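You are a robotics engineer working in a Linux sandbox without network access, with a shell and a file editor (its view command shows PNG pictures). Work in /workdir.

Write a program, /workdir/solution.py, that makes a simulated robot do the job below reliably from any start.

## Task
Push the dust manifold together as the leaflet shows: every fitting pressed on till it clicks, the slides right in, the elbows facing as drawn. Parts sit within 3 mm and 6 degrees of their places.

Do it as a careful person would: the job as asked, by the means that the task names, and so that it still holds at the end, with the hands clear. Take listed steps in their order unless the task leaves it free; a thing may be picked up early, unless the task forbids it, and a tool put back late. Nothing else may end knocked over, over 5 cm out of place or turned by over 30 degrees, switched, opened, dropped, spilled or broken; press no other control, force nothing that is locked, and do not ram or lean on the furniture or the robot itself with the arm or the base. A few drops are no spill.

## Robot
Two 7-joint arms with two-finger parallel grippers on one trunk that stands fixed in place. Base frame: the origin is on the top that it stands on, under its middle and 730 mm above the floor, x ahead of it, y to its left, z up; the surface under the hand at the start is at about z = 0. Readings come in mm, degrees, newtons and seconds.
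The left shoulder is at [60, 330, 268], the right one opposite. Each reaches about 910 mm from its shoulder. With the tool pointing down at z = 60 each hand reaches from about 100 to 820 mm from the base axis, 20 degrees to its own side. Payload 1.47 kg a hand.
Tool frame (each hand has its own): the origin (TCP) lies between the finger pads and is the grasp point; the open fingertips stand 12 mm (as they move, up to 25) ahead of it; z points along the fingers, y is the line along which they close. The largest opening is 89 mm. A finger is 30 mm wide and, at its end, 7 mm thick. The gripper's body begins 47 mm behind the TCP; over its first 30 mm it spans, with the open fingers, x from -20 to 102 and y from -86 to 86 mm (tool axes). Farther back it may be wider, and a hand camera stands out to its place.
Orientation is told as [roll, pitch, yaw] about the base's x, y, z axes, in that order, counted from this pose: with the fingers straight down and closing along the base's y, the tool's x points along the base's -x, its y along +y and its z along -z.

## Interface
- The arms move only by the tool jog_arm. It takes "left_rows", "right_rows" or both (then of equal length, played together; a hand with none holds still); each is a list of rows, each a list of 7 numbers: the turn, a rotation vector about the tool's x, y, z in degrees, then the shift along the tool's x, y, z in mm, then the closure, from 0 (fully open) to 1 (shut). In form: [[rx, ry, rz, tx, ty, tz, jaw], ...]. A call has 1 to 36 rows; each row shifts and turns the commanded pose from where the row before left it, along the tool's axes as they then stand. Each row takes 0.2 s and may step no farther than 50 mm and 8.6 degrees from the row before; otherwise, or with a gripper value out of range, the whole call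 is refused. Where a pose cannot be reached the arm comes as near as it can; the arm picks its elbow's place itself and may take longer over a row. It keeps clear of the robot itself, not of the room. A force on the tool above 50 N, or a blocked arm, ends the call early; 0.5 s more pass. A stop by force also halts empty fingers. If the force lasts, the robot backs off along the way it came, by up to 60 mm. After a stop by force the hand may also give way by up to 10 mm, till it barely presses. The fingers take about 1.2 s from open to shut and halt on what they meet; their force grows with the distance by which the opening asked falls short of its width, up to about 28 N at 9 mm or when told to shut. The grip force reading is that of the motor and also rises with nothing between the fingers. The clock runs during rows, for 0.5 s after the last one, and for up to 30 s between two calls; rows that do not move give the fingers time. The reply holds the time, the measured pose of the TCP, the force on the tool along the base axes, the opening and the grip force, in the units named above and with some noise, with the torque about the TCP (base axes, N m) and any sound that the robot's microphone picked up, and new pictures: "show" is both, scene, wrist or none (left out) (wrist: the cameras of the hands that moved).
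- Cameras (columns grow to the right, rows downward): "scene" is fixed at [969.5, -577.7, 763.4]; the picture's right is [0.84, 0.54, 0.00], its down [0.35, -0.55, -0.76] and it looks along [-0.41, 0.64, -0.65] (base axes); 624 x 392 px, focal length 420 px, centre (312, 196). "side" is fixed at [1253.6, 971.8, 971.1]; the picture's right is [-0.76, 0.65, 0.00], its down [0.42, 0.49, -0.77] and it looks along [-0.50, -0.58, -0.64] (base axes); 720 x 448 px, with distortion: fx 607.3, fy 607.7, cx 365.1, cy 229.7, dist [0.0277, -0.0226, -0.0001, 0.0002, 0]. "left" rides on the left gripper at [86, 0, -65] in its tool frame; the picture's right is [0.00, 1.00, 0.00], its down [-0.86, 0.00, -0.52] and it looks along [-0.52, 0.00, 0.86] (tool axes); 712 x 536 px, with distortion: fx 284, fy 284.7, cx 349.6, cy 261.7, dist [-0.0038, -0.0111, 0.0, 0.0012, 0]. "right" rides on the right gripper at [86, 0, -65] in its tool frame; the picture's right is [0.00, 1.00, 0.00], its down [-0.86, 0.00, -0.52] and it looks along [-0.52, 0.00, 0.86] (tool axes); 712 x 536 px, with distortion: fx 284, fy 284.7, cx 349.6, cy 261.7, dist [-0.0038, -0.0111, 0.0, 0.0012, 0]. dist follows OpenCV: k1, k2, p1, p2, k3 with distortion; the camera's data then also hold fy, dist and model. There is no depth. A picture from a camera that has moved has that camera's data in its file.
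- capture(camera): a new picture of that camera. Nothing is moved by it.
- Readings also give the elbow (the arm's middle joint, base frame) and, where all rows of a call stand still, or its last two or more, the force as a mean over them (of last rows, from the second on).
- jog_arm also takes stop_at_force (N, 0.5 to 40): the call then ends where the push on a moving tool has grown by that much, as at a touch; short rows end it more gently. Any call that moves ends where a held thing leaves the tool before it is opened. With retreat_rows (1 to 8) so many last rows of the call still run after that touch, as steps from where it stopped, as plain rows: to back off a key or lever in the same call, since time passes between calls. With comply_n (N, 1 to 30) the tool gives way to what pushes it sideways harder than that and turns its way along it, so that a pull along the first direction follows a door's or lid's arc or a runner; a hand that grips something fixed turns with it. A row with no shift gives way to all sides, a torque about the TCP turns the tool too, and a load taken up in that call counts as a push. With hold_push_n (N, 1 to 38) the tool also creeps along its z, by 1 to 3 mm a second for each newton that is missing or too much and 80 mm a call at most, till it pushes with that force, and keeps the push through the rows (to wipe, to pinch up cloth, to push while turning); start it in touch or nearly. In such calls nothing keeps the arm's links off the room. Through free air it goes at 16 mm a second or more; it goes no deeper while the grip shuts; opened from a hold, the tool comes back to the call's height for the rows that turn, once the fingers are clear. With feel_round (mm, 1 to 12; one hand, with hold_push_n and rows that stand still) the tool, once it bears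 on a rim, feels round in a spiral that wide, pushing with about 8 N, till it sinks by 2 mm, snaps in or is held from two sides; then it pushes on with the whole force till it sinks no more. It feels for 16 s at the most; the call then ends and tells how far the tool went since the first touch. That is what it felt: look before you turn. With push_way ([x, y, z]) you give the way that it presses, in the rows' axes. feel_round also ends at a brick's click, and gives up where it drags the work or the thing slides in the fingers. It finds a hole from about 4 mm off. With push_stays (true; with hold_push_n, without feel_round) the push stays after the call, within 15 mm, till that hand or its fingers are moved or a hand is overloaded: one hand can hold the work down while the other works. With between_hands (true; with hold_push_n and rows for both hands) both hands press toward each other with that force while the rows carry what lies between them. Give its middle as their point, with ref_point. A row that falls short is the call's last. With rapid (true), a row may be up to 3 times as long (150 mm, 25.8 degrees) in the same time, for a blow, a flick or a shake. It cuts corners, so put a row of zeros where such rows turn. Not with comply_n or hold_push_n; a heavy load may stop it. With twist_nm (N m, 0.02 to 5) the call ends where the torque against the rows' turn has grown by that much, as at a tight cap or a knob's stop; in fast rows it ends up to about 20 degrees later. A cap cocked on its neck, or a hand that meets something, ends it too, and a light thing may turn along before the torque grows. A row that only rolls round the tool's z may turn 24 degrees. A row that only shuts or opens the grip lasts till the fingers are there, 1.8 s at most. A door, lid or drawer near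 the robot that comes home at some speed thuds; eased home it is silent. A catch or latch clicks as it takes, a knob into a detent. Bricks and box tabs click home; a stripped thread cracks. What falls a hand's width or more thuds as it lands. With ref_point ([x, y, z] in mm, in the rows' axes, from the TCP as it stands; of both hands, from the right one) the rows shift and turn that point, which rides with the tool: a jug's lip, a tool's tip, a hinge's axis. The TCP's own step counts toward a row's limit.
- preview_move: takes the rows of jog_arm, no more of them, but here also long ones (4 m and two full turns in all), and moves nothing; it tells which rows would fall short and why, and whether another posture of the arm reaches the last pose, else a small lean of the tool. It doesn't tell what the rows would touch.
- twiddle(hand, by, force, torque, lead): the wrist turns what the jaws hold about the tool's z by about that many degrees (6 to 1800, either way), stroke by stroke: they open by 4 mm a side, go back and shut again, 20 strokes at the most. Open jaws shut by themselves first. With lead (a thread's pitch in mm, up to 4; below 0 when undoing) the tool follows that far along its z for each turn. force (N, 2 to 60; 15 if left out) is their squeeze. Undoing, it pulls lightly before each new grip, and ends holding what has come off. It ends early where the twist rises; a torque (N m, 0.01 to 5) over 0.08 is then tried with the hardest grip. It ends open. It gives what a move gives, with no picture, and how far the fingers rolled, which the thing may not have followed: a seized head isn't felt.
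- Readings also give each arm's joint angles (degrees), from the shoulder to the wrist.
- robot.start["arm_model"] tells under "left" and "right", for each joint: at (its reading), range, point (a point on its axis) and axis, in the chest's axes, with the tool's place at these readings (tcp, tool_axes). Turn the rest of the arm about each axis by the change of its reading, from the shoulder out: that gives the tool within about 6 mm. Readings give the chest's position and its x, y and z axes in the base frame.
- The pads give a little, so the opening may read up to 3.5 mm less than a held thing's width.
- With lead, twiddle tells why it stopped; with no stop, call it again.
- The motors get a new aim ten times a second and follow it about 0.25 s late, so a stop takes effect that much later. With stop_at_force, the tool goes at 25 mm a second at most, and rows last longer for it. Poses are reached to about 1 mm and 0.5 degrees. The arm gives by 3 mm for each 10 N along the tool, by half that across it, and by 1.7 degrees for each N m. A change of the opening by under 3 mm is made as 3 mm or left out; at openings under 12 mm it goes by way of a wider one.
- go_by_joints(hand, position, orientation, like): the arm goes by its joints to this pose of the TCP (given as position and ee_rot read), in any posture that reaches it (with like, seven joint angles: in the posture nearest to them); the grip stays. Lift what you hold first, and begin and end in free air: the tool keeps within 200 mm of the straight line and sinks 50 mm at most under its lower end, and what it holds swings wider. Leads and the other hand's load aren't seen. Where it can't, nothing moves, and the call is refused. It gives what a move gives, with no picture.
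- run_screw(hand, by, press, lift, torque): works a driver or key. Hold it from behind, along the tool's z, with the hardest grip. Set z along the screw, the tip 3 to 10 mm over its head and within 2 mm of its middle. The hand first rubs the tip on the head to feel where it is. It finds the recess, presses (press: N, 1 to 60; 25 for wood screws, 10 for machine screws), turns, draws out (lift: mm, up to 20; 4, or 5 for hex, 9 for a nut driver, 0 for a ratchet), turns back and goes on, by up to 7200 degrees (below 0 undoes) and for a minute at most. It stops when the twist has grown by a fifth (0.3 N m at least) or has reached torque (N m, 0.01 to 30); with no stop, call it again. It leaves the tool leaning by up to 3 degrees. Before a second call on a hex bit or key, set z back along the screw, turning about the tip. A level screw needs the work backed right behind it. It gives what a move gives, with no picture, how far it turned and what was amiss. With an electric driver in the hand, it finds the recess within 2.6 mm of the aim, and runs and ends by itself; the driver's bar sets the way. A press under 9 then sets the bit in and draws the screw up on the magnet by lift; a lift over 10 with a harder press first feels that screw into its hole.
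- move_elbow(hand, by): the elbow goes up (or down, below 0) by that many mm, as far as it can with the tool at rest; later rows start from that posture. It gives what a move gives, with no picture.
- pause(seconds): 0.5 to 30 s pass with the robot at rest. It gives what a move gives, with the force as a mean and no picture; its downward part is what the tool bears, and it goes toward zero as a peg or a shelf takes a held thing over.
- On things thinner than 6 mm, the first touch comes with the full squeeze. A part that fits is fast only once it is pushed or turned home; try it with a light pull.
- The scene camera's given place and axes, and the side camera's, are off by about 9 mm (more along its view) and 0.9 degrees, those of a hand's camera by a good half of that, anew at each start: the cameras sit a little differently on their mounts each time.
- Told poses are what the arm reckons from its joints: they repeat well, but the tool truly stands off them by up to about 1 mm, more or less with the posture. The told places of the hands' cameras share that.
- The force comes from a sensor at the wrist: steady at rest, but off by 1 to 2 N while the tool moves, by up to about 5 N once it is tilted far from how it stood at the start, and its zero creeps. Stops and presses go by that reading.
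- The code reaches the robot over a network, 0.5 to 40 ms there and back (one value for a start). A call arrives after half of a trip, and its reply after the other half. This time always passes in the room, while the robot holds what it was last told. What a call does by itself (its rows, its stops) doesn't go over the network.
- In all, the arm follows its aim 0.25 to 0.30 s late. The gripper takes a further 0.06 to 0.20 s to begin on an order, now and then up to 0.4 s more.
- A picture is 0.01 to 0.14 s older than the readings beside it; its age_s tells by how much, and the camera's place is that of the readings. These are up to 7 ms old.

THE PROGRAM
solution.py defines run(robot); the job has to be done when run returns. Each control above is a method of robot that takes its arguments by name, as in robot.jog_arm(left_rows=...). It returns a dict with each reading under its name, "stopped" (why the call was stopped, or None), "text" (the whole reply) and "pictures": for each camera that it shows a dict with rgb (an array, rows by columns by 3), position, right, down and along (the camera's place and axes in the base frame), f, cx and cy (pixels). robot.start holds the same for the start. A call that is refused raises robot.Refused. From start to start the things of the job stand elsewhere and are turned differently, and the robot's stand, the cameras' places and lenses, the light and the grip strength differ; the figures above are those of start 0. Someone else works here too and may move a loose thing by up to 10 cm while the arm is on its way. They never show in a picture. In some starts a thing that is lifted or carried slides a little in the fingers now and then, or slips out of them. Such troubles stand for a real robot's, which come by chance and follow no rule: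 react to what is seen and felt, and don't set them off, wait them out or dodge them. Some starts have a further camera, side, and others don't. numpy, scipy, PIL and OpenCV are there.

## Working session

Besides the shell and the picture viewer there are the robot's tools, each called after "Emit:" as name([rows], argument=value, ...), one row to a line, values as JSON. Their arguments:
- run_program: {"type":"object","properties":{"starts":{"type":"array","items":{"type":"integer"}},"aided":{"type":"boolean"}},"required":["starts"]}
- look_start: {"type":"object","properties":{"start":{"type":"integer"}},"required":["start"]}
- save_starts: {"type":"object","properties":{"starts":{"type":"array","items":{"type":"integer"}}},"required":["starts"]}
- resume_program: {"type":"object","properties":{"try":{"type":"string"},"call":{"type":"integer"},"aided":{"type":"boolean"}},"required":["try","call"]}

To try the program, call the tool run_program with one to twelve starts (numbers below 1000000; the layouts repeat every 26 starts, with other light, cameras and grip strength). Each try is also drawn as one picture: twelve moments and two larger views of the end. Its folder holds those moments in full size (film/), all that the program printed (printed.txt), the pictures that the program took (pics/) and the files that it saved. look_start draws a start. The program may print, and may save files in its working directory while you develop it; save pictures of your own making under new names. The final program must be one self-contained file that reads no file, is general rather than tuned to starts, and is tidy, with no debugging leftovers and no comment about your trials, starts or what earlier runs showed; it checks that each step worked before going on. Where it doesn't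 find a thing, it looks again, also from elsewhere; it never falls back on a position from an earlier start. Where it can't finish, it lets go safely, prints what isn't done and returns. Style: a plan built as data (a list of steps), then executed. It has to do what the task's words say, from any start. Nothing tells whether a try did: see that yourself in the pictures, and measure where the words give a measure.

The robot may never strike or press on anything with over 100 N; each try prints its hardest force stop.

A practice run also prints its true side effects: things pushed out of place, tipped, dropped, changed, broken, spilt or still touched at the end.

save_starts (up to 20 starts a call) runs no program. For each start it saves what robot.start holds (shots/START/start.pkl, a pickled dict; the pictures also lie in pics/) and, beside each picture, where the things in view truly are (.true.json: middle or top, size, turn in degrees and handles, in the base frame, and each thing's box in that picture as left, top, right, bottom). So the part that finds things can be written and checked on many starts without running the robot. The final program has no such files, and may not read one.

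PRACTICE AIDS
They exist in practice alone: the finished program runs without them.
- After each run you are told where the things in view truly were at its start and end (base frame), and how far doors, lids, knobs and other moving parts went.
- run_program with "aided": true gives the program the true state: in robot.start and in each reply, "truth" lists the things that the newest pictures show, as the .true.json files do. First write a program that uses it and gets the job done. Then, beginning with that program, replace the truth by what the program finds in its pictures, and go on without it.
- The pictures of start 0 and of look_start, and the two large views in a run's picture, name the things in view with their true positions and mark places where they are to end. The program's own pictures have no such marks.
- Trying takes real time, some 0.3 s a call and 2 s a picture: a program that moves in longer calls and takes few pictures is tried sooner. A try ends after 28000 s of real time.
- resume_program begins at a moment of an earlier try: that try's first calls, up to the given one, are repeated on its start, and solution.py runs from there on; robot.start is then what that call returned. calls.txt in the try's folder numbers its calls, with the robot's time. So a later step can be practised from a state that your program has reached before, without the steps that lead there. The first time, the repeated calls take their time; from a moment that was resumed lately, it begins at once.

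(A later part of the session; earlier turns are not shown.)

```bash
cd /workdir && ls && wc -l src/*.py && cat build.sh && cat dev_head.py
```

```text
Ml.pkl
Mr.pkl
all.txt
base.py
build.sh
dev.py
dev_head.py
devfit.py
e1.py
e2.py
e3.py
e4.py
e5.py
e6.py
e7.py
ed.py
h1.py
h2.py
h3.py
jump.py
lg.py
m1.py
m2.py
m3.py
m4.py
m5.py
mock.py
o0
o0.pkl
o1
o1.pkl
only0.py
only2.py
ov.sh
p1.py
pics
runs
shots
show.py
solution.py
src
start0
t1.py
t10.py
t11.py
t12.py
t13.py
t14.py
t15.py
t16.py
t17.py
t18.py
t19.py
t2.py
t20.py
t21.py
t22.py
t23.py
t24.py
t25.py
t26.py
t27.py
t28.py
t29.py
t3.py
t4.py
t5.py
t6.py
t7.py
t8.py
t9.py
tools.py
v
world
x1.py
   110 src/a_geometry.py
   196 src/b_shapes.py
   180 src/c_things.py
   185 src/d_body.py
   316 src/e_arm.py
   240 src/f_vision.py
   106 src/g_find.py
   329 src/h_bench.py
   302 src/i_plan.py
   426 src/j_job.py
  2390 total
#!/bin/sh
cd /workdir
if [ "$1" = final ]; then cat src/*.py > solution.py; else cat src/*.py dev_head.py $@ > solution.py; fi
python -c "import ast;ast.parse(open('solution.py').read())" && wc -l solution.py


# ================= development tracing (not part of the final program)
import builtins, pickle, time, traceback
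_f = open("log.txt", "w"); _p = open("states.pkl", "wb"); _G = dict(depth=0, pics=0, calls=0, truth={}, bench=None, fits=[], stack=[], fitter=None)
def print(*a): builtins.print(*a, file=_f, flush=True)
def note(*a): print('  ' * _G['depth'], *a)
np.set_printoptions(precision=1, suppress=True, linewidth=200)
_call = Rig.call
CAP = 2400
class Overtime(BaseException): pass
def _logged(self, control, **k):
    if self.reading['t'] > CAP: raise Overtime()
    try:
        r = _call(self, control, **k)
    except Halt as e:
        note('REFUSED', control, e); raise
    _G['calls'] += 1
    R = self.reading; side = k.get('hand') or ('left' if 'left_rows' in k else 'right')
    extra = [l for l in R['text'].split('\n') if not l.startswith(('left_', 'right_', 'chest', 't:', 'left joints', 'right joints'))]
    note('. #%d %.0fs' % (_G['calls'], R['t']), control[:3], side[0], R[side + '_position'], 'F', R[side + '_wrist_force'], 'w', R[side + '_opening'], ' '.join('%s=%s' % (a[:4], b) for a, b in k.items() if a in ('stop_at_force', 'hold_push_n', 'feel_round', 'comply_n')),
          ('dq %.0f' % abs(np.array(k['like']) - R[side + '_joint angles']).max()) if 'like' in k else '', ('STOP ' + str(r)) if r else '', *extra)
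    return r
Rig.call = _logged
def _state():
    b = _G['bench']; f = _G['fitter']
    return dict(poses={t.name: t.pose for t in [b.chamber, b.leaflet, *b.pegs, *b.parts.values()]}, boards=[x.pose for x in b.boards], fitted={p.name: p.sits for p in b.parts.values() if p.fitted},
                cams={a.side: (a.camera.mount, a.camera.cast) for a in b.rig.arms}, arms={a.side: (a.aim, a.jaw, a.parked) for a in b.rig.arms}, reading={k: v for k, v in b.rig.reading.items() if k not in ('pictures', 'truth')},
                stack=list(_G['stack']), calls=_G['calls'], part=f.part.name if f else _G.get('sought'), grasp=f and f.grasp, holder=f and f.holder and f.holder.side)
def _look(rig, cam):
    r = rig.robot.capture(camera=cam.name); _G['calls'] += 1; _G['pics'] += 1
    for t in r.get('truth', []): _G['truth'][t['name']] = t
    pic = r['pictures'][cam.name]
    pickle.dump(dict(_state(), kind='pic', n=_G['pics'], side=cam.name, pic={k: v for k, v in pic.items() if k != 'rgb'}, truth=r.get('truth')), _p); _p.flush()
    note('. #%d PIC %d %s' % (_G['calls'], _G['pics'], cam.name))
    return View(pic, cam, np.vstack([mast_balls()] + [arm.outline() for arm in rig.arms]))
Rig.look = _look
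def _tname(p):
    return {'cap': 'green blanking cap', 'adaptor': 'vacuum hose adaptor', 'gate': p.colour + ' blast gate', 'slide': p.colour + ' gate slide', 'riser': p.name + ' pipe', 'elbow': p.name.replace('elbow', 'pipe elbow')}[p.kind]
def _vs(p):
    t = _G['truth'].get(_tname(p))
    if not t or p.pose is None: return ''
    return 'err %s tilt %.1f/%s yaw %.1f/%s' % (p.middle - t['centre'], angle_between(p.pose[:3, 2], Z), t['tilt'], azimuth_of(p.pose[:3, 0]), t['yaw'])
_best_fits = best_fits
def best_fits(*a):
    r = _best_fits(*a); _G['fits'].append(r[0][0] if r else 0); return r
_shade = slot_shade
def slot_shade(*a):
    r = _shade(*a); r[0] > 4 and _G['fits'].append(round(r[0]) + min(r[1], .99)); return r
def _trace(cls, name, after=None):
    fn = getattr(cls, name)
    def w(self, *a, **k):
        if cls is Fitter: _G['fitter'] = self
        if name == 'confirm': _G['fitter'] = None; _G['sought'] = a[0].name
        if cls is Job: _G['bench'] = self.bench
        label = name + ''.join(' ' + str(getattr(x, 'part', '') or getattr(x, 'name', '')) for x in a[:1])
        if name == 'fit' and cls is Job: pickle.dump(dict(_state(), kind='step', step=a[0].part), _p); _p.flush()
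        note('>', label); _G['depth'] += 1; _G['stack'].append(name); n = len(_G['fits']); t = time.process_time()
        old = getattr(self, 'grasp', None)
        try:
            r = fn(self, *a, **k)
            note('<', name, ' '.join('%.2f' % x for x in _G['fits'][n:][-8:]) if after else '', after(self, a, r, old) if after else '', 'cpu %.0f' % (time.process_time() - t) if time.process_time() - t > 3 else '') if after or time.process_time() - t > 3 else None
            return r
        except Halt as e:
            if not getattr(e, 'told', 0): note('!! HALT', name, e, ' '.join('%.2f' % x for x in _G['fits'][n:][-8:])); e.told = 1
            raise
        finally: _G['depth'] -= 1; _G['stack'].pop()
    setattr(cls, name, w)
def _delta(a, b):
    c = inverse(a) @ b; return '%s %s' % (c[:3, 3], rotvec_of(c[:3, :3]))
_trace(Job, 'survey', lambda s, a, r, o: ''.join('\n      %s %s' % (p.name, 'MISSING' if p.pose is None else _vs(p)) for p in s.bench.parts.values()))
_trace(Job, 'fit'); _trace(Job, 'stand_clear')
_trace(Bench, 'confirm', lambda s, a, r, o: '%s %s' % (bool(r), _vs(a[0]))); _trace(Bench, 'find_slot', lambda s, a, r, o: '%s %s' % (r, _vs(a[0]))); _trace(Bench, 'tour')
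_trace(Planner, 'next_move', lambda s, a, m, o: ('%.1f ' % m.cost + ('' if m.seats else 'REST ') + ' '.join('%s%.0f/%.0f' % (h.arm.side[0], s.grips.widths[h.grip], angle_between(h.tool[:3, 2], -Z)) for h in m.holds)) if m else 'NONE')
for _n in 'pick_up hand_over set_down seat press_on slide_in press_home push_on let_go make_room'.split(): _trace(Fitter, _n)
_trace(Fitter, 'sighting', lambda s, a, r, o: _delta(a[1], r))
_trace(Fitter, 'check_grasp', lambda s, a, r, o: _delta(o, s.grasp) + ' ' + _vs(s.held))
_trace(Bench, 'manifold_in', lambda s, a, r, o: 'seat %s tilt %.1f' % ((s.seat_of(a[1], r) - s.seat_of(a[1]))[:3, 3], angle_between(r.pose[:3, 2], Z)))
_trace(Fitter, 'inspect', lambda s, a, r, o: '%.1f mm %.1f deg %s ' % (np.linalg.norm(r[0]), r[1], r[0]) + _vs(s.part))
_trace(Fitter, 'call_helper', lambda s, a, r, o: r and 'angle %.0f' % angle_between(carry(r.tool, HAND_CAMERA[:3, 3]) - s.held.middle, carry(s.holder.tool, HAND_CAMERA[:3, 3]) - s.held.middle))
_run = run
RESUME = None
def run(robot):
    t = time.time()
    try:
        pickle.dump(dict(kind='start', start={k: v for k, v in robot.start.items() if k != 'pictures'}), _p)
        for x in robot.start.get('truth', []): _G['truth'][x['name']] = x
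        _run(robot)
    except BaseException:
        print(traceback.format_exc()); builtins.print('CRASH', traceback.format_exc()[-300:])
    print('real %.0f cpu %.0f calls %d pics %d' % (time.time() - t, time.process_time(), _G['calls'], _G['pics']))
```

```bash
cd /workdir && cat src/a_geometry.py src/b_shapes.py src/c_things.py
```

```text
"""Assembles the dust manifold.

Lengths are in mm and angles in degrees; a pose is a 4 x 4 matrix. Every part has its origin in the
middle of its underside and z up as it sits in the finished manifold. The chamber's front, with the
labels, is its -y side.
"""
from collections import Counter
from contextlib import suppress
from copy import copy
from dataclasses import dataclass, field, replace
from functools import cache, cached_property
from itertools import combinations, combinations_with_replacement, groupby, product

import cv2
import numpy as np
from scipy.sparse.csgraph import dijkstra
from scipy.spatial import ConvexHull, cKDTree
from scipy.spatial.distance import cdist
from scipy.spatial.transform import Rotation

X, Y, Z = np.eye(3)


# ---------------------------------------------------------------- poses

def unit(v):
    v = np.asarray(v, float)
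    return v / np.maximum(np.linalg.norm(v, axis=-1, keepdims=True), 1e-9)


def turn(rotvec):
    return Rotation.from_rotvec(rotvec, degrees=True).as_matrix()


def rotvec_of(rotation):
    return Rotation.from_matrix(rotation).as_rotvec(degrees=True)


def pose(place=(0, 0, 0), rotation=np.eye(3)):
    """One pose, or a stack of them from stacks of places and rotations."""
    place, rotation = np.asarray(place, float), np.asarray(rotation, float)
    out = np.zeros(np.broadcast_shapes(place.shape[:-1], rotation.shape[:-2]) + (4, 4))
    out[..., :3, :3], out[..., :3, 3], out[..., 3, 3] = rotation, place, 1
    return out


def inverse(frame):
    back = np.swapaxes(frame[..., :3, :3], -1, -2)
    return pose(-(back @ frame[..., :3, 3:])[..., 0], back)


def carry(frame, points):
    """Points given in a frame (or in each of a stack of frames), as seen from outside it."""
    points = np.asarray(points, float)
    if points.ndim == 1:
        return frame[..., :3, :3] @ points + frame[..., :3, 3]
    return points @ np.swapaxes(frame[..., :3, :3], -1, -2) + frame[..., None, :3, 3]


def shifted(frame, by):
    return pose(by) @ frame


def turned_about(point, rotvec):
    rotation = turn(rotvec)
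    return pose(point - rotation @ point, rotation)


def twist(about, change):
    """A small shift and a turn about a point."""
    return shifted(turned_about(about, change[3:]), change[:3])


def swing(source, target):
    """The shortest rotation that takes one direction to another."""
    axis = np.cross(source, target)
    angle = np.degrees(np.arctan2(np.linalg.norm(axis), np.dot(source, target)))
    return turn(unit(axis + 1e-7 * np.cross(source, [.3, .8, .5])) * angle)


def angle_between(a, b):
    return np.degrees(np.arccos(np.clip(np.sum(unit(a) * unit(b), axis=-1), -1, 1)))


def level(azimuth):
    """The level direction at an azimuth."""
    azimuth = np.radians(azimuth)
    return np.stack([np.cos(azimuth), np.sin(azimuth), 0 * azimuth], -1)


def azimuth_of(v):
    return np.degrees(np.arctan2(v[..., 1], v[..., 0]))


def spread(count):
    """Directions spread evenly over the sphere."""
    z = 1 - (2 * np.arange(count) + 1) / count
    return level(137.508 * np.arange(count)) * np.sqrt(1 - z * z)[:, None] + z[:, None] * Z


def between(start, end, spacing):
    """Points evenly spaced between two points, without these."""
    start, end = np.asarray(start, float), np.asarray(end, float)
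    count = max(1, int(np.linalg.norm(end - start) / spacing + .47))
    return start + (end - start) * ((np.arange(count) + .5) / count)[:, None]


def evenly(rows, count):
    """So many rows taken evenly from an array."""
    return rows[((np.arange(count) + .5) * len(rows) / max(count, 1)).astype(int)]


# ---------------------------------------------------------------- shapes

SPACING = 3.0

# A paint is a range each of ln(red / green), ln(green / blue) and the mean ln of the three.
PAINTS = {
    "red": ((.66, 9), (-.2, .5), (2.6, 9)),
    "yellow": ((.08, .7), (.72, 9), (3.3, 9)),
    "blue": ((-9, -.22), (-9, -.2), (3.0, 9)),
    "green": ((-9, -.22), (.15, 9), (3.0, 9)),
    "white": ((-.13, .17), (-.12, .2), (4.85, 9)),
    "grey": ((-.2, .14), (-.2, .13), (3.2, 5.1)),
    "dark": ((-.3, .25), (-.3, .25), (0, 4.15)),
    "wood": ((.12, .38), (.2, .55), (4.8, 9)),
    "paper": ((.01, .19), (.07, .27), (4.6, 9)),
    "peg": ((.22, .48), (.27, .62), (4.3, 9)),
}


class Tube:
    """A wall drawn as (radius, height, paint) corners and turned about z.

    With bend = (height, radius) the axis curves through a quarter turn toward +x from that height on.
    A corner's paint is that of the side which starts at it; a side without paint lies hidden.
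    """
    CELL, BORDER = .125, 4

    def __init__(self, wall, place=(0, 0, 0), bend=None):
        self.frame, self.bend = pose(place), bend
        corners = np.array([corner[:2] for corner in wall], float)
        self.foot = corners[:, 1].min() - self.BORDER
        size = (corners.max(0) + self.BORDER - [0, self.foot]) / self.CELL
        filled = np.zeros(size[::-1].astype(int), np.uint8)
        cv2.fillPoly(filled, [np.round((corners - [0, self.foot]) / self.CELL).astype(np.int32)], 1)
        self.solid = cv2.distanceTransform(filled, cv2.DIST_L2, 5) * self.CELL > .3
        self.creases, self.skin, self.bands = [], [], []
        for (*corner, paint), after, before in zip(wall, np.roll(corners, -1, 0), wall[-1:] + wall[:-1]):
            if corner[0] > 0 and (paint or before[2]):
                points, out, axis = self.ring(*corner)
                self.creases.append((points, np.cross(axis, out)))
            wider, higher = unit(after - corner)
            for radius, height in between(corner, after, SPACING) if paint else []:
                points, out, axis = self.ring(radius, height)
                self.skin.append((points, higher * out - wider * axis, paint))
                if higher > .5:
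                    self.bands.append([*self.axis_at(height)[0], *axis, radius, -wider / higher])
        points = np.vstack([patch[0] for patch in self.skin + self.creases])
        self.low, self.high = points.min(0), points.max(0)

    def axis_at(self, height):
        if self.bend is None or height <= self.bend[0]:
            return height * Z, Z
        start, radius = self.bend
        angle = min((height - start) / radius, np.pi / 2)
        axis = np.sin(angle) * X + np.cos(angle) * Z
        centre = radius * (1 - np.cos(angle)) * X + (start + radius * np.sin(angle)) * Z
        return centre + (height - start - radius * angle) * axis, axis

    def ring(self, radius, height):
        centre, axis = self.axis_at(height)
        count = max(3, int(2 * np.pi * radius / SPACING))
        flat = level((np.arange(count) + height % 1) * 360 / count)
        out = flat[:, :1] * np.cross(Y, axis) + flat[:, 1:2] * Y
        return centre + radius * out, out, axis

    def inside(self, points):
        x, y, z = np.moveaxis(points, -1, 0)
        if self.bend is not None:
            start, radius = self.bend
            x, z = x - radius, z - start
            angle = np.clip(np.arctan2(z + x, z - x) + np.pi / 4, 0, np.pi / 2)
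            cos, sin = np.cos(angle), np.sin(angle)
            x, z = x * cos - z * sin + radius, x * sin + z * cos + start + radius * angle
        rows, columns = self.solid.shape
        row = np.clip((z - self.foot) / self.CELL + .5, 0, rows - 1).astype(np.int32)
        return self.solid[row, np.minimum(np.sqrt(x * x + y * y) / self.CELL + .5, columns - 1).astype(np.int32)]


class Block:
    """A box, perhaps with a bore along z. Lines, where given, are seen on it in place of its twelve edges."""

    def __init__(self, low, high, paint, bore=0.0, lines=None, frame=np.eye(4), spacing=SPACING):
        self.low, self.high, self.bore, self.frame = np.array(low, float), np.array(high, float), bore, frame
        self.creases, self.skin, self.bands = [], [], []
        corners = list(product(*zip(low, high)))
        if lines is None:
            lines = [(a, b) for a, b in combinations(corners, 2) if np.count_nonzero(np.subtract(a, b)) == 1]
        for start, end in [join for line in lines for join in zip(line, line[1:])]:
            points = between(start, end, spacing)
            self.creases.append((points, np.tile(unit(np.subtract(end, start)), (len(points), 1))))
        paints = [paint] * 3 if isinstance(paint, str) else paint
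        for axis, (end, sign) in product(range(3), ((self.low, -1), (self.high, 1))):
            grid = [[end[i]] if i == axis else between([low[i]], [high[i]], spacing)[:, 0] for i in range(3)]
            points = np.array(list(product(*grid)))
            points = points[np.hypot(points[:, 0], points[:, 1]) >= bore]
            self.skin.append((points, np.tile(sign * np.eye(3)[axis], (len(points), 1)), paints[axis]))

    def inside(self, points):
        hit = points[..., 0] ** 2 + points[..., 1] ** 2 > (self.bore + .3) ** 2 if self.bore else True
        for i in range(3):
            hit = hit & (points[..., i] > self.low[i] + .3) & (points[..., i] < self.high[i] - .3)
        return hit


class Shape:
    """Solid pieces joined into one thing, with the edges and the painted skin that a camera can see."""
    SIGHTS = spread(150)
    SKETCH_EDGES, SKETCH_SKIN = 48, 20

    def __init__(self, *pieces):
        self.pieces = [(piece, inverse(piece.frame)) for piece in pieces]

        def gathered(name):
            pairs = [(carry(piece.frame, patch[0]), patch[1] @ piece.frame[:3, :3].T)
                     for piece in pieces for patch in getattr(piece, name)]
            return [np.vstack(column) for column in zip(*pairs)]

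        self.creases, self.tangents = gathered("creases")
        self.bands = np.array([[*carry(piece.frame, band[:3]), *piece.frame[:3, :3] @ band[3:6], *band[6:]]
                               for piece in pieces for band in piece.bands]).reshape(-1, 8)
        points, normals = gathered("skin")
        paints = np.concatenate([np.full(len(patch[0]), list(PAINTS).index(patch[2]) if patch[2] in PAINTS else -1)
                                 for piece in pieces for patch in piece.skin])
        bare = ~np.any([piece.inside(carry(local, points + .9 * normals)) for piece, local in self.pieces], 0)
        self.points, self.normals, self.paints = points[bare], normals[bare], paints[bare]
        self.cloud = np.vstack([self.points, self.creases])
        self.low, self.high = self.cloud.min(0), self.cloud.max(0)
        self.middle = (self.low + self.high) / 2
        self.radius = np.linalg.norm(self.cloud - self.middle, axis=1).max()
        self.hull = self.cloud[np.unique((spread(300) @ self.cloud.T).argmax(1))]
        self.sketches = {}

    @cached_property
    def tree(self):
        return cKDTree(self.cloud)

    def joined(self, other, at):
        """This shape with another fixed on it."""
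        added = [copy(piece) for piece, _ in other.pieces]
        for piece in added:
            piece.frame = at @ piece.frame
        return Shape(*(piece for piece, _ in self.pieces), *added)

    def painted(self, paint):
        return self.points[self.paints == list(PAINTS).index(paint)]

    def hides(self, points, eye):
        """Whether the shape lies between each of the points and the eye."""
        hidden = np.zeros(len(points), bool)
        for piece, local in self.pieces:
            starts = carry(local, points)
            rays = unit(carry(local, eye) - starts) + 1e-9
            to_low, to_high = (piece.low + .3 - starts) / rays, (piece.high - .3 - starts) / rays
            near, far = np.maximum(np.minimum(to_low, to_high).max(1), 0), np.maximum(to_low, to_high).min(1)
            cross = (far > near) & ~hidden
            if cross.any():
                depths = near[cross, None] + (far - near)[cross, None] * np.linspace(.1, 1, 36) ** 1.5 - .1
                hidden[cross] = piece.inside((starts[cross, None] + depths[..., None] * rays[cross, None]).astype("f")).any(1)
        return hidden

    def edges(self, eye, count):
        """Points and tangents of the creases and outlines that the eye sees, out of about so many in all."""
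        centre, axis, radius, slope = np.split(self.bands, [3, 6, 7], axis=1)
        height = np.sum((eye - centre) * axis, axis=1, keepdims=True)
        toward = eye - centre - height * axis
        cos = (radius - slope * height) / np.maximum(np.linalg.norm(toward, axis=1, keepdims=True), 1e-6)
        cos = np.where(abs(cos) < .97, cos, np.nan)
        ahead, aside = cos * unit(toward), np.sqrt(1 - cos ** 2) * np.cross(axis, unit(toward))
        outs = ahead + aside, ahead - aside
        points = np.vstack([self.creases] + [centre + radius * out for out in outs])
        tangents = np.vstack([self.tangents] + [unit(axis - slope * out) for out in outs])
        chosen = np.flatnonzero(abs(np.sum(unit(eye - points) * tangents, axis=1)) < .96)
        chosen = evenly(chosen, min(count, len(chosen)))
        chosen = chosen[~self.hides(points[chosen], eye)]
        return points[chosen], tangents[chosen]

    def skin(self, eye, count):
        """Points and paints of the skin that the eye sees, out of so many spread evenly over what faces it."""
        facing = np.sum(unit(eye - self.points) * self.normals, axis=1)
        area = np.cumsum(np.where((facing > .3) & (self.paints >= 0), facing, 1e-9))
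        chosen = np.searchsorted(area, area[-1] * (np.arange(count) + .5) / count)
        chosen = chosen[~self.hides(self.points[chosen] + .3 * self.normals[chosen], eye) & (self.paints[chosen] >= 0)]
        return self.points[chosen], self.paints[chosen]

    def sketch(self, directions):
        """For each direction, a fixed number of edge points and tangents, and of skin points and paints."""
        sights, which = np.unique((directions @ self.SIGHTS.T).argmax(1), return_inverse=True)
        for sight in set(sights) - set(self.sketches):
            eye = self.middle + self.SIGHTS[sight] * (300 + 2 * self.radius)
            edges, skin = self.edges(eye, 4 * self.SKETCH_EDGES), self.skin(eye, 3 * self.SKETCH_SKIN)
            if not len(edges[0]) or not len(skin[0]):
                edges, skin = (self.creases, self.tangents), (self.points, np.maximum(self.paints, 0))
            self.sketches[sight] = [evenly(a, self.SKETCH_EDGES) for a in edges] + [evenly(a, self.SKETCH_SKIN) for a in skin]
        return [np.stack(column)[which] for column in zip(*(self.sketches[sight] for sight in sights))]


# ---------------------------------------------------------------- the things on the bench

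# How strongly a fit resists each shift and turn away from the pose that it starts from, and each single step.
FREE, LEVEL = (0, 0, 0, 0, 0, 0), (0, 0, 1e12, 1e12, 1e12, 0)
KNOWN, NEAR, STEADY = (10, 10, 10, 6, 6, 6), (1, 1, 1, 10, 10, 10), (3, 3, 3, 80, 80, 30)
PINCHED = .7, 6, .7, 2, .2, 2
DAMPING = .02, .02, .02, .01, .01, .01

# The chamber's ports as x, y and pipe radius, and the heights at which things sit on them.
PORTS = {"red": (-100, -42, 20), "yellow": (5, -42, 16), "blue": (105, -42, 12.5),
         "cap": (-50, 52, 18), "adaptor": (60, 52, 22.5)}
DECK, FLANGE, STUB, SOCKET, PLATE_TOP, SLOT = 55, 63, 14, 15, 29, (19.6, 24.1)
RISER_LENGTHS = {"red": 84, "yellow": 69, "blue": 54}
ELBOW_FACINGS = {"red": 180, "yellow": -90, "blue": 0}
SIZES = {"red": "large", "yellow": "medium", "blue": "small"}


@dataclass(eq=False)
class Thing:
    name: str
    shape: Shape
    pose: np.ndarray = None
    stiffness: tuple = LEVEL
    in_shadow: bool = False
    axes: np.ndarray = field(default_factory=lambda: np.eye(3))
    damping = DAMPING

    @property
    def middle(self):
        return carry(self.pose, self.shape.middle)

    def nudge(self, change):
        self.pose = twist(self.middle, (change.reshape(2, 3) @ self.axes.T).ravel()) @ self.pose


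@dataclass(eq=False)
class Part(Thing):
    """A loose part. Its seat is its pose on its mate, or else on the chamber; sits is its pose on the chamber once it is on.

    Sides tells how many turns about z look alike, 0 for all. Its crown is where the fingertips can bear on it
    from above, its leads are other poses that it may have, and its failures are holds that came to nothing.
    """
    stiffness: tuple = FREE
    kind: str = ""
    colour: str = ""
    radius: float = 0.0
    sides: int = 1
    mate: str = ""
    seat: np.ndarray = None
    handles: tuple = ()
    crown: "Handle" = None
    leads: list = field(default_factory=list)
    failures: list = field(default_factory=list)
    sits: np.ndarray = None
    held_fast: bool = False

    @property
    def fitted(self):
        return self.sits is not None

    @property
    def is_round(self):
        return self.sides == 0


@dataclass
class Handle:
    """A place where a part can be pinched, along any of some directions."""
    centre: tuple
    width: float
    directions: np.ndarray
    cost: float = 0.0


def outline(half_x, half_y, z):
    return [(-half_x, -half_y, z), (half_x, -half_y, z), (half_x, half_y, z), (-half_x, half_y, z), (-half_x, -half_y, z)]


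def socket(radius, paint):
    """The inside and the outside of a socket, from its floor round its lip."""
    return [(radius + 1, STUB, paint), (radius + 1.3, 0, paint), (radius + 3.35, 0, paint)]


def chamber_shape():
    box = Block((-150, -90, 0), (150, 90, DECK), ("any", "any", "wood"), lines=[outline(149.6, 89.6, DECK)])
    flange, top = FLANGE - .6, FLANGE + STUB - .2
    return Shape(box, *(Tube([(0, DECK, None), (r + 5.8, DECK, "dark"), (r + 5.8, flange, "dark"), (r - .25, flange, "white"),
                              (r - .25, top, "white"), (r - 3, top, "any"), (r - 3, flange, None), (0, flange, None)], (x, y, 0))
                        for x, y, r in PORTS.values()))


def leaflet_shape():
    lines = [[(-210, 0, 0), (210, 0, 0), (210, 0, 305), (-210, 0, 305), (-210, 0, 0)]]
    lines += [[(-201, 0, z), (201, 0, z)] for z in (145, 279)] + [[(x, 0, 9), (x, 0, 279)] for x in (-100, 0, 100)]
    return Shape(Block((-210, 0, 0), (210, 3, 305), "paper", lines=lines, frame=pose(rotation=turn(-30 * X)), spacing=6),
                 Block((-210, 0, 0), (210, 193, 2), "paper", spacing=6,
                       lines=[[(-210, 0, 2), (-210, 193, 2), (210, 193, 2), (210, 0, 2)]]))


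def board_shape():
    return Shape(Block((-125, -155, 0), (125, 155, 9), ("any", "any", "grey"), lines=[outline(125, 155, 9)]))


def pegs_shape():
    return Shape(*(Tube([(0, 9, None), (r, 9, "any"), (r, 22, "peg"), (0, 22, None)], (x, y, 0))
                   for x, y, r in ((60, 0, 14.5), (-60, -40, 10.5), (60, -100, 7))))


def cap_shape():
    return Shape(Tube([(0, STUB, "green"), *socket(17.5, "green"), (20.85, 20, "green"), (0, 20, None)]))


def adaptor_shape():
    return Shape(Tube([*socket(22, "dark"), (25.35, SOCKET, "dark"), (22, 18.6, "dark"), (17.3, 43.3, "dark"),
                       (16.4, 66, "dark"), (14.6, 66, "dark"), (14.6, 43.3, None), (19.5, STUB, None)]))


def gate_shape(r, paint):
    stub, bore, top = r - .25, r - 3.4, PLATE_TOP + STUB
    return Shape(Tube([*socket(r, paint), (r + 3.35, 14.4, None), (stub, 14.4, None), (stub, 28.8, paint), (stub, top, paint),
                       (bore, top, paint), (bore, 28.8, None), (bore, STUB, None)]),
                 Block((-r - 8, -r - 8.1, 14.4), (r + 8, r + 8.1, 28.8), paint, bore=bore))


def slide_shape(r, paint):
    side, end = r + 2.25, r + 17.2
    edges = [[(-side, -end, 4.2), (side, -end, 4.2), (side, end - 4, 4.2), (side - 2, end, 2.6), (2 - side, end, 2.6),
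              (-side, end - 4, 4.2), (-side, -end, 4.2)], [(-side, end - 4, 4.2), (side, end - 4, 4.2)]]
    return Shape(Block((-side, -end, 0), (side, end, 4.2), "any", lines=edges),
                 Block((-6.6, 1.2 - end, 4.2), (6.6, 16.3 - end, 21.5), paint))


def riser_shape(r, length, paint):
    return Shape(Tube([*socket(r, "white"), (r + 3.45, 15.4, "white"), (r + .1, 19.2, "white"), (r + .1, 22.6, paint),
                       (r + .1, 31.8, "white"), (r + .1, length + .1, "white"), (r - 2.7, length + .1, "any"),
                       (r - 2.7, 32, None), (r - 2.7, STUB, None)]))


def elbow_shape(r):
    ring = 19.1 + (r + 3) * np.pi / 2
    return Shape(Tube([*socket(r, "grey"), (r + 3.35, 15.2, "grey"), (r, 19.1, "grey"), (r, ring - .1, "dark"),
                       (r + 1.6, ring - .1, "dark"), (r + 1.6, ring + 11.9, "dark"), (r - 3, ring + 11.9, "dark"),
                       (r - 3, ring, None), (r - 3, STUB, None)], bend=(19.1, r + 3)))


def all_parts():
    """The loose parts by name."""
    def port(name):
        return pose((*PORTS[name][:2], FLANGE))

    round_z = level(np.arange(0, 180, 15))
    parts = [Part("cap", cap_shape(), kind="cap", colour="green", sides=0, seat=port("cap"),
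                  handles=[Handle(12 * Z, 42.5, [Y])], crown=Handle(20 * Z, 14, [Y])),
             Part("adaptor", adaptor_shape(), kind="adaptor", colour="dark", sides=0, seat=port("adaptor"),
                  handles=[Handle(55 * Z, 35.5, [Y]), Handle(8 * Z, 52, [Y], 1)], crown=Handle(66 * Z, 22, [Y]))]
    for colour, size in SIZES.items():
        r, length = PORTS[colour][2], RISER_LENGTHS[colour]
        gate, riser = f"{colour} gate", f"{size} riser"
        knob, mouth, bend_top = (0, -r - 8.5, 14), (r + 9, 0, r + 22), (-3, 0, 19 + np.sqrt((r + 4) * (3 * r + 2)))
        parts += [
            Part(gate, gate_shape(r, colour), kind="gate", colour=colour, radius=r, sides=4, seat=port(colour),
                 handles=[Handle(22 * Z, 2 * r + 16, [X, Y]), Handle(36 * Z, 2 * r, round_z[::2], .5)],
                 crown=Handle((PLATE_TOP + STUB) * Z, 2 * r - 11, round_z)),
            Part(f"{colour} slide", slide_shape(r, colour), kind="slide", colour=colour, radius=r,
                 mate=gate, seat=pose((0, -13, 19.7)),
                 handles=[Handle(knob, 14, [X]), Handle(knob, 15.5, [Y], .3), Handle((0, -r - 9, 2), 2 * r + 4, [X], 3)],
                 crown=Handle((0, 2, 1), 2 * r + 48, [Y])),
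            Part(riser, riser_shape(r, length, colour), kind="riser", colour=colour, radius=r, sides=0,
                 mate=gate, seat=pose(PLATE_TOP * Z),
                 handles=[Handle((length - 15) * Z, 2 * r, [Y]), Handle((length / 2 + 6) * Z, 2 * r, [Y]),
                          Handle(8 * Z, 2 * r + 7, [Y], 1.5)],
                 crown=Handle(length * Z, 2 * r - 11, [Y])),
            Part(f"{size} elbow", elbow_shape(r), kind="elbow", colour="dark", radius=r,
                 mate=riser, seat=pose((length - STUB) * Z, turn(ELBOW_FACINGS[colour] * Z)),
                 handles=[Handle(8 * Z, 2 * r + 7, round_z), Handle((5.75, 0, 19), 2 * r + 18.5, [X], .5),
                          Handle(mouth, 2 * r + 3, round_z @ turn(90 * Y), 1.6)],
                 crown=Handle(bend_top, 0, [X]))]
    return {part.name: part for part in parts}
```

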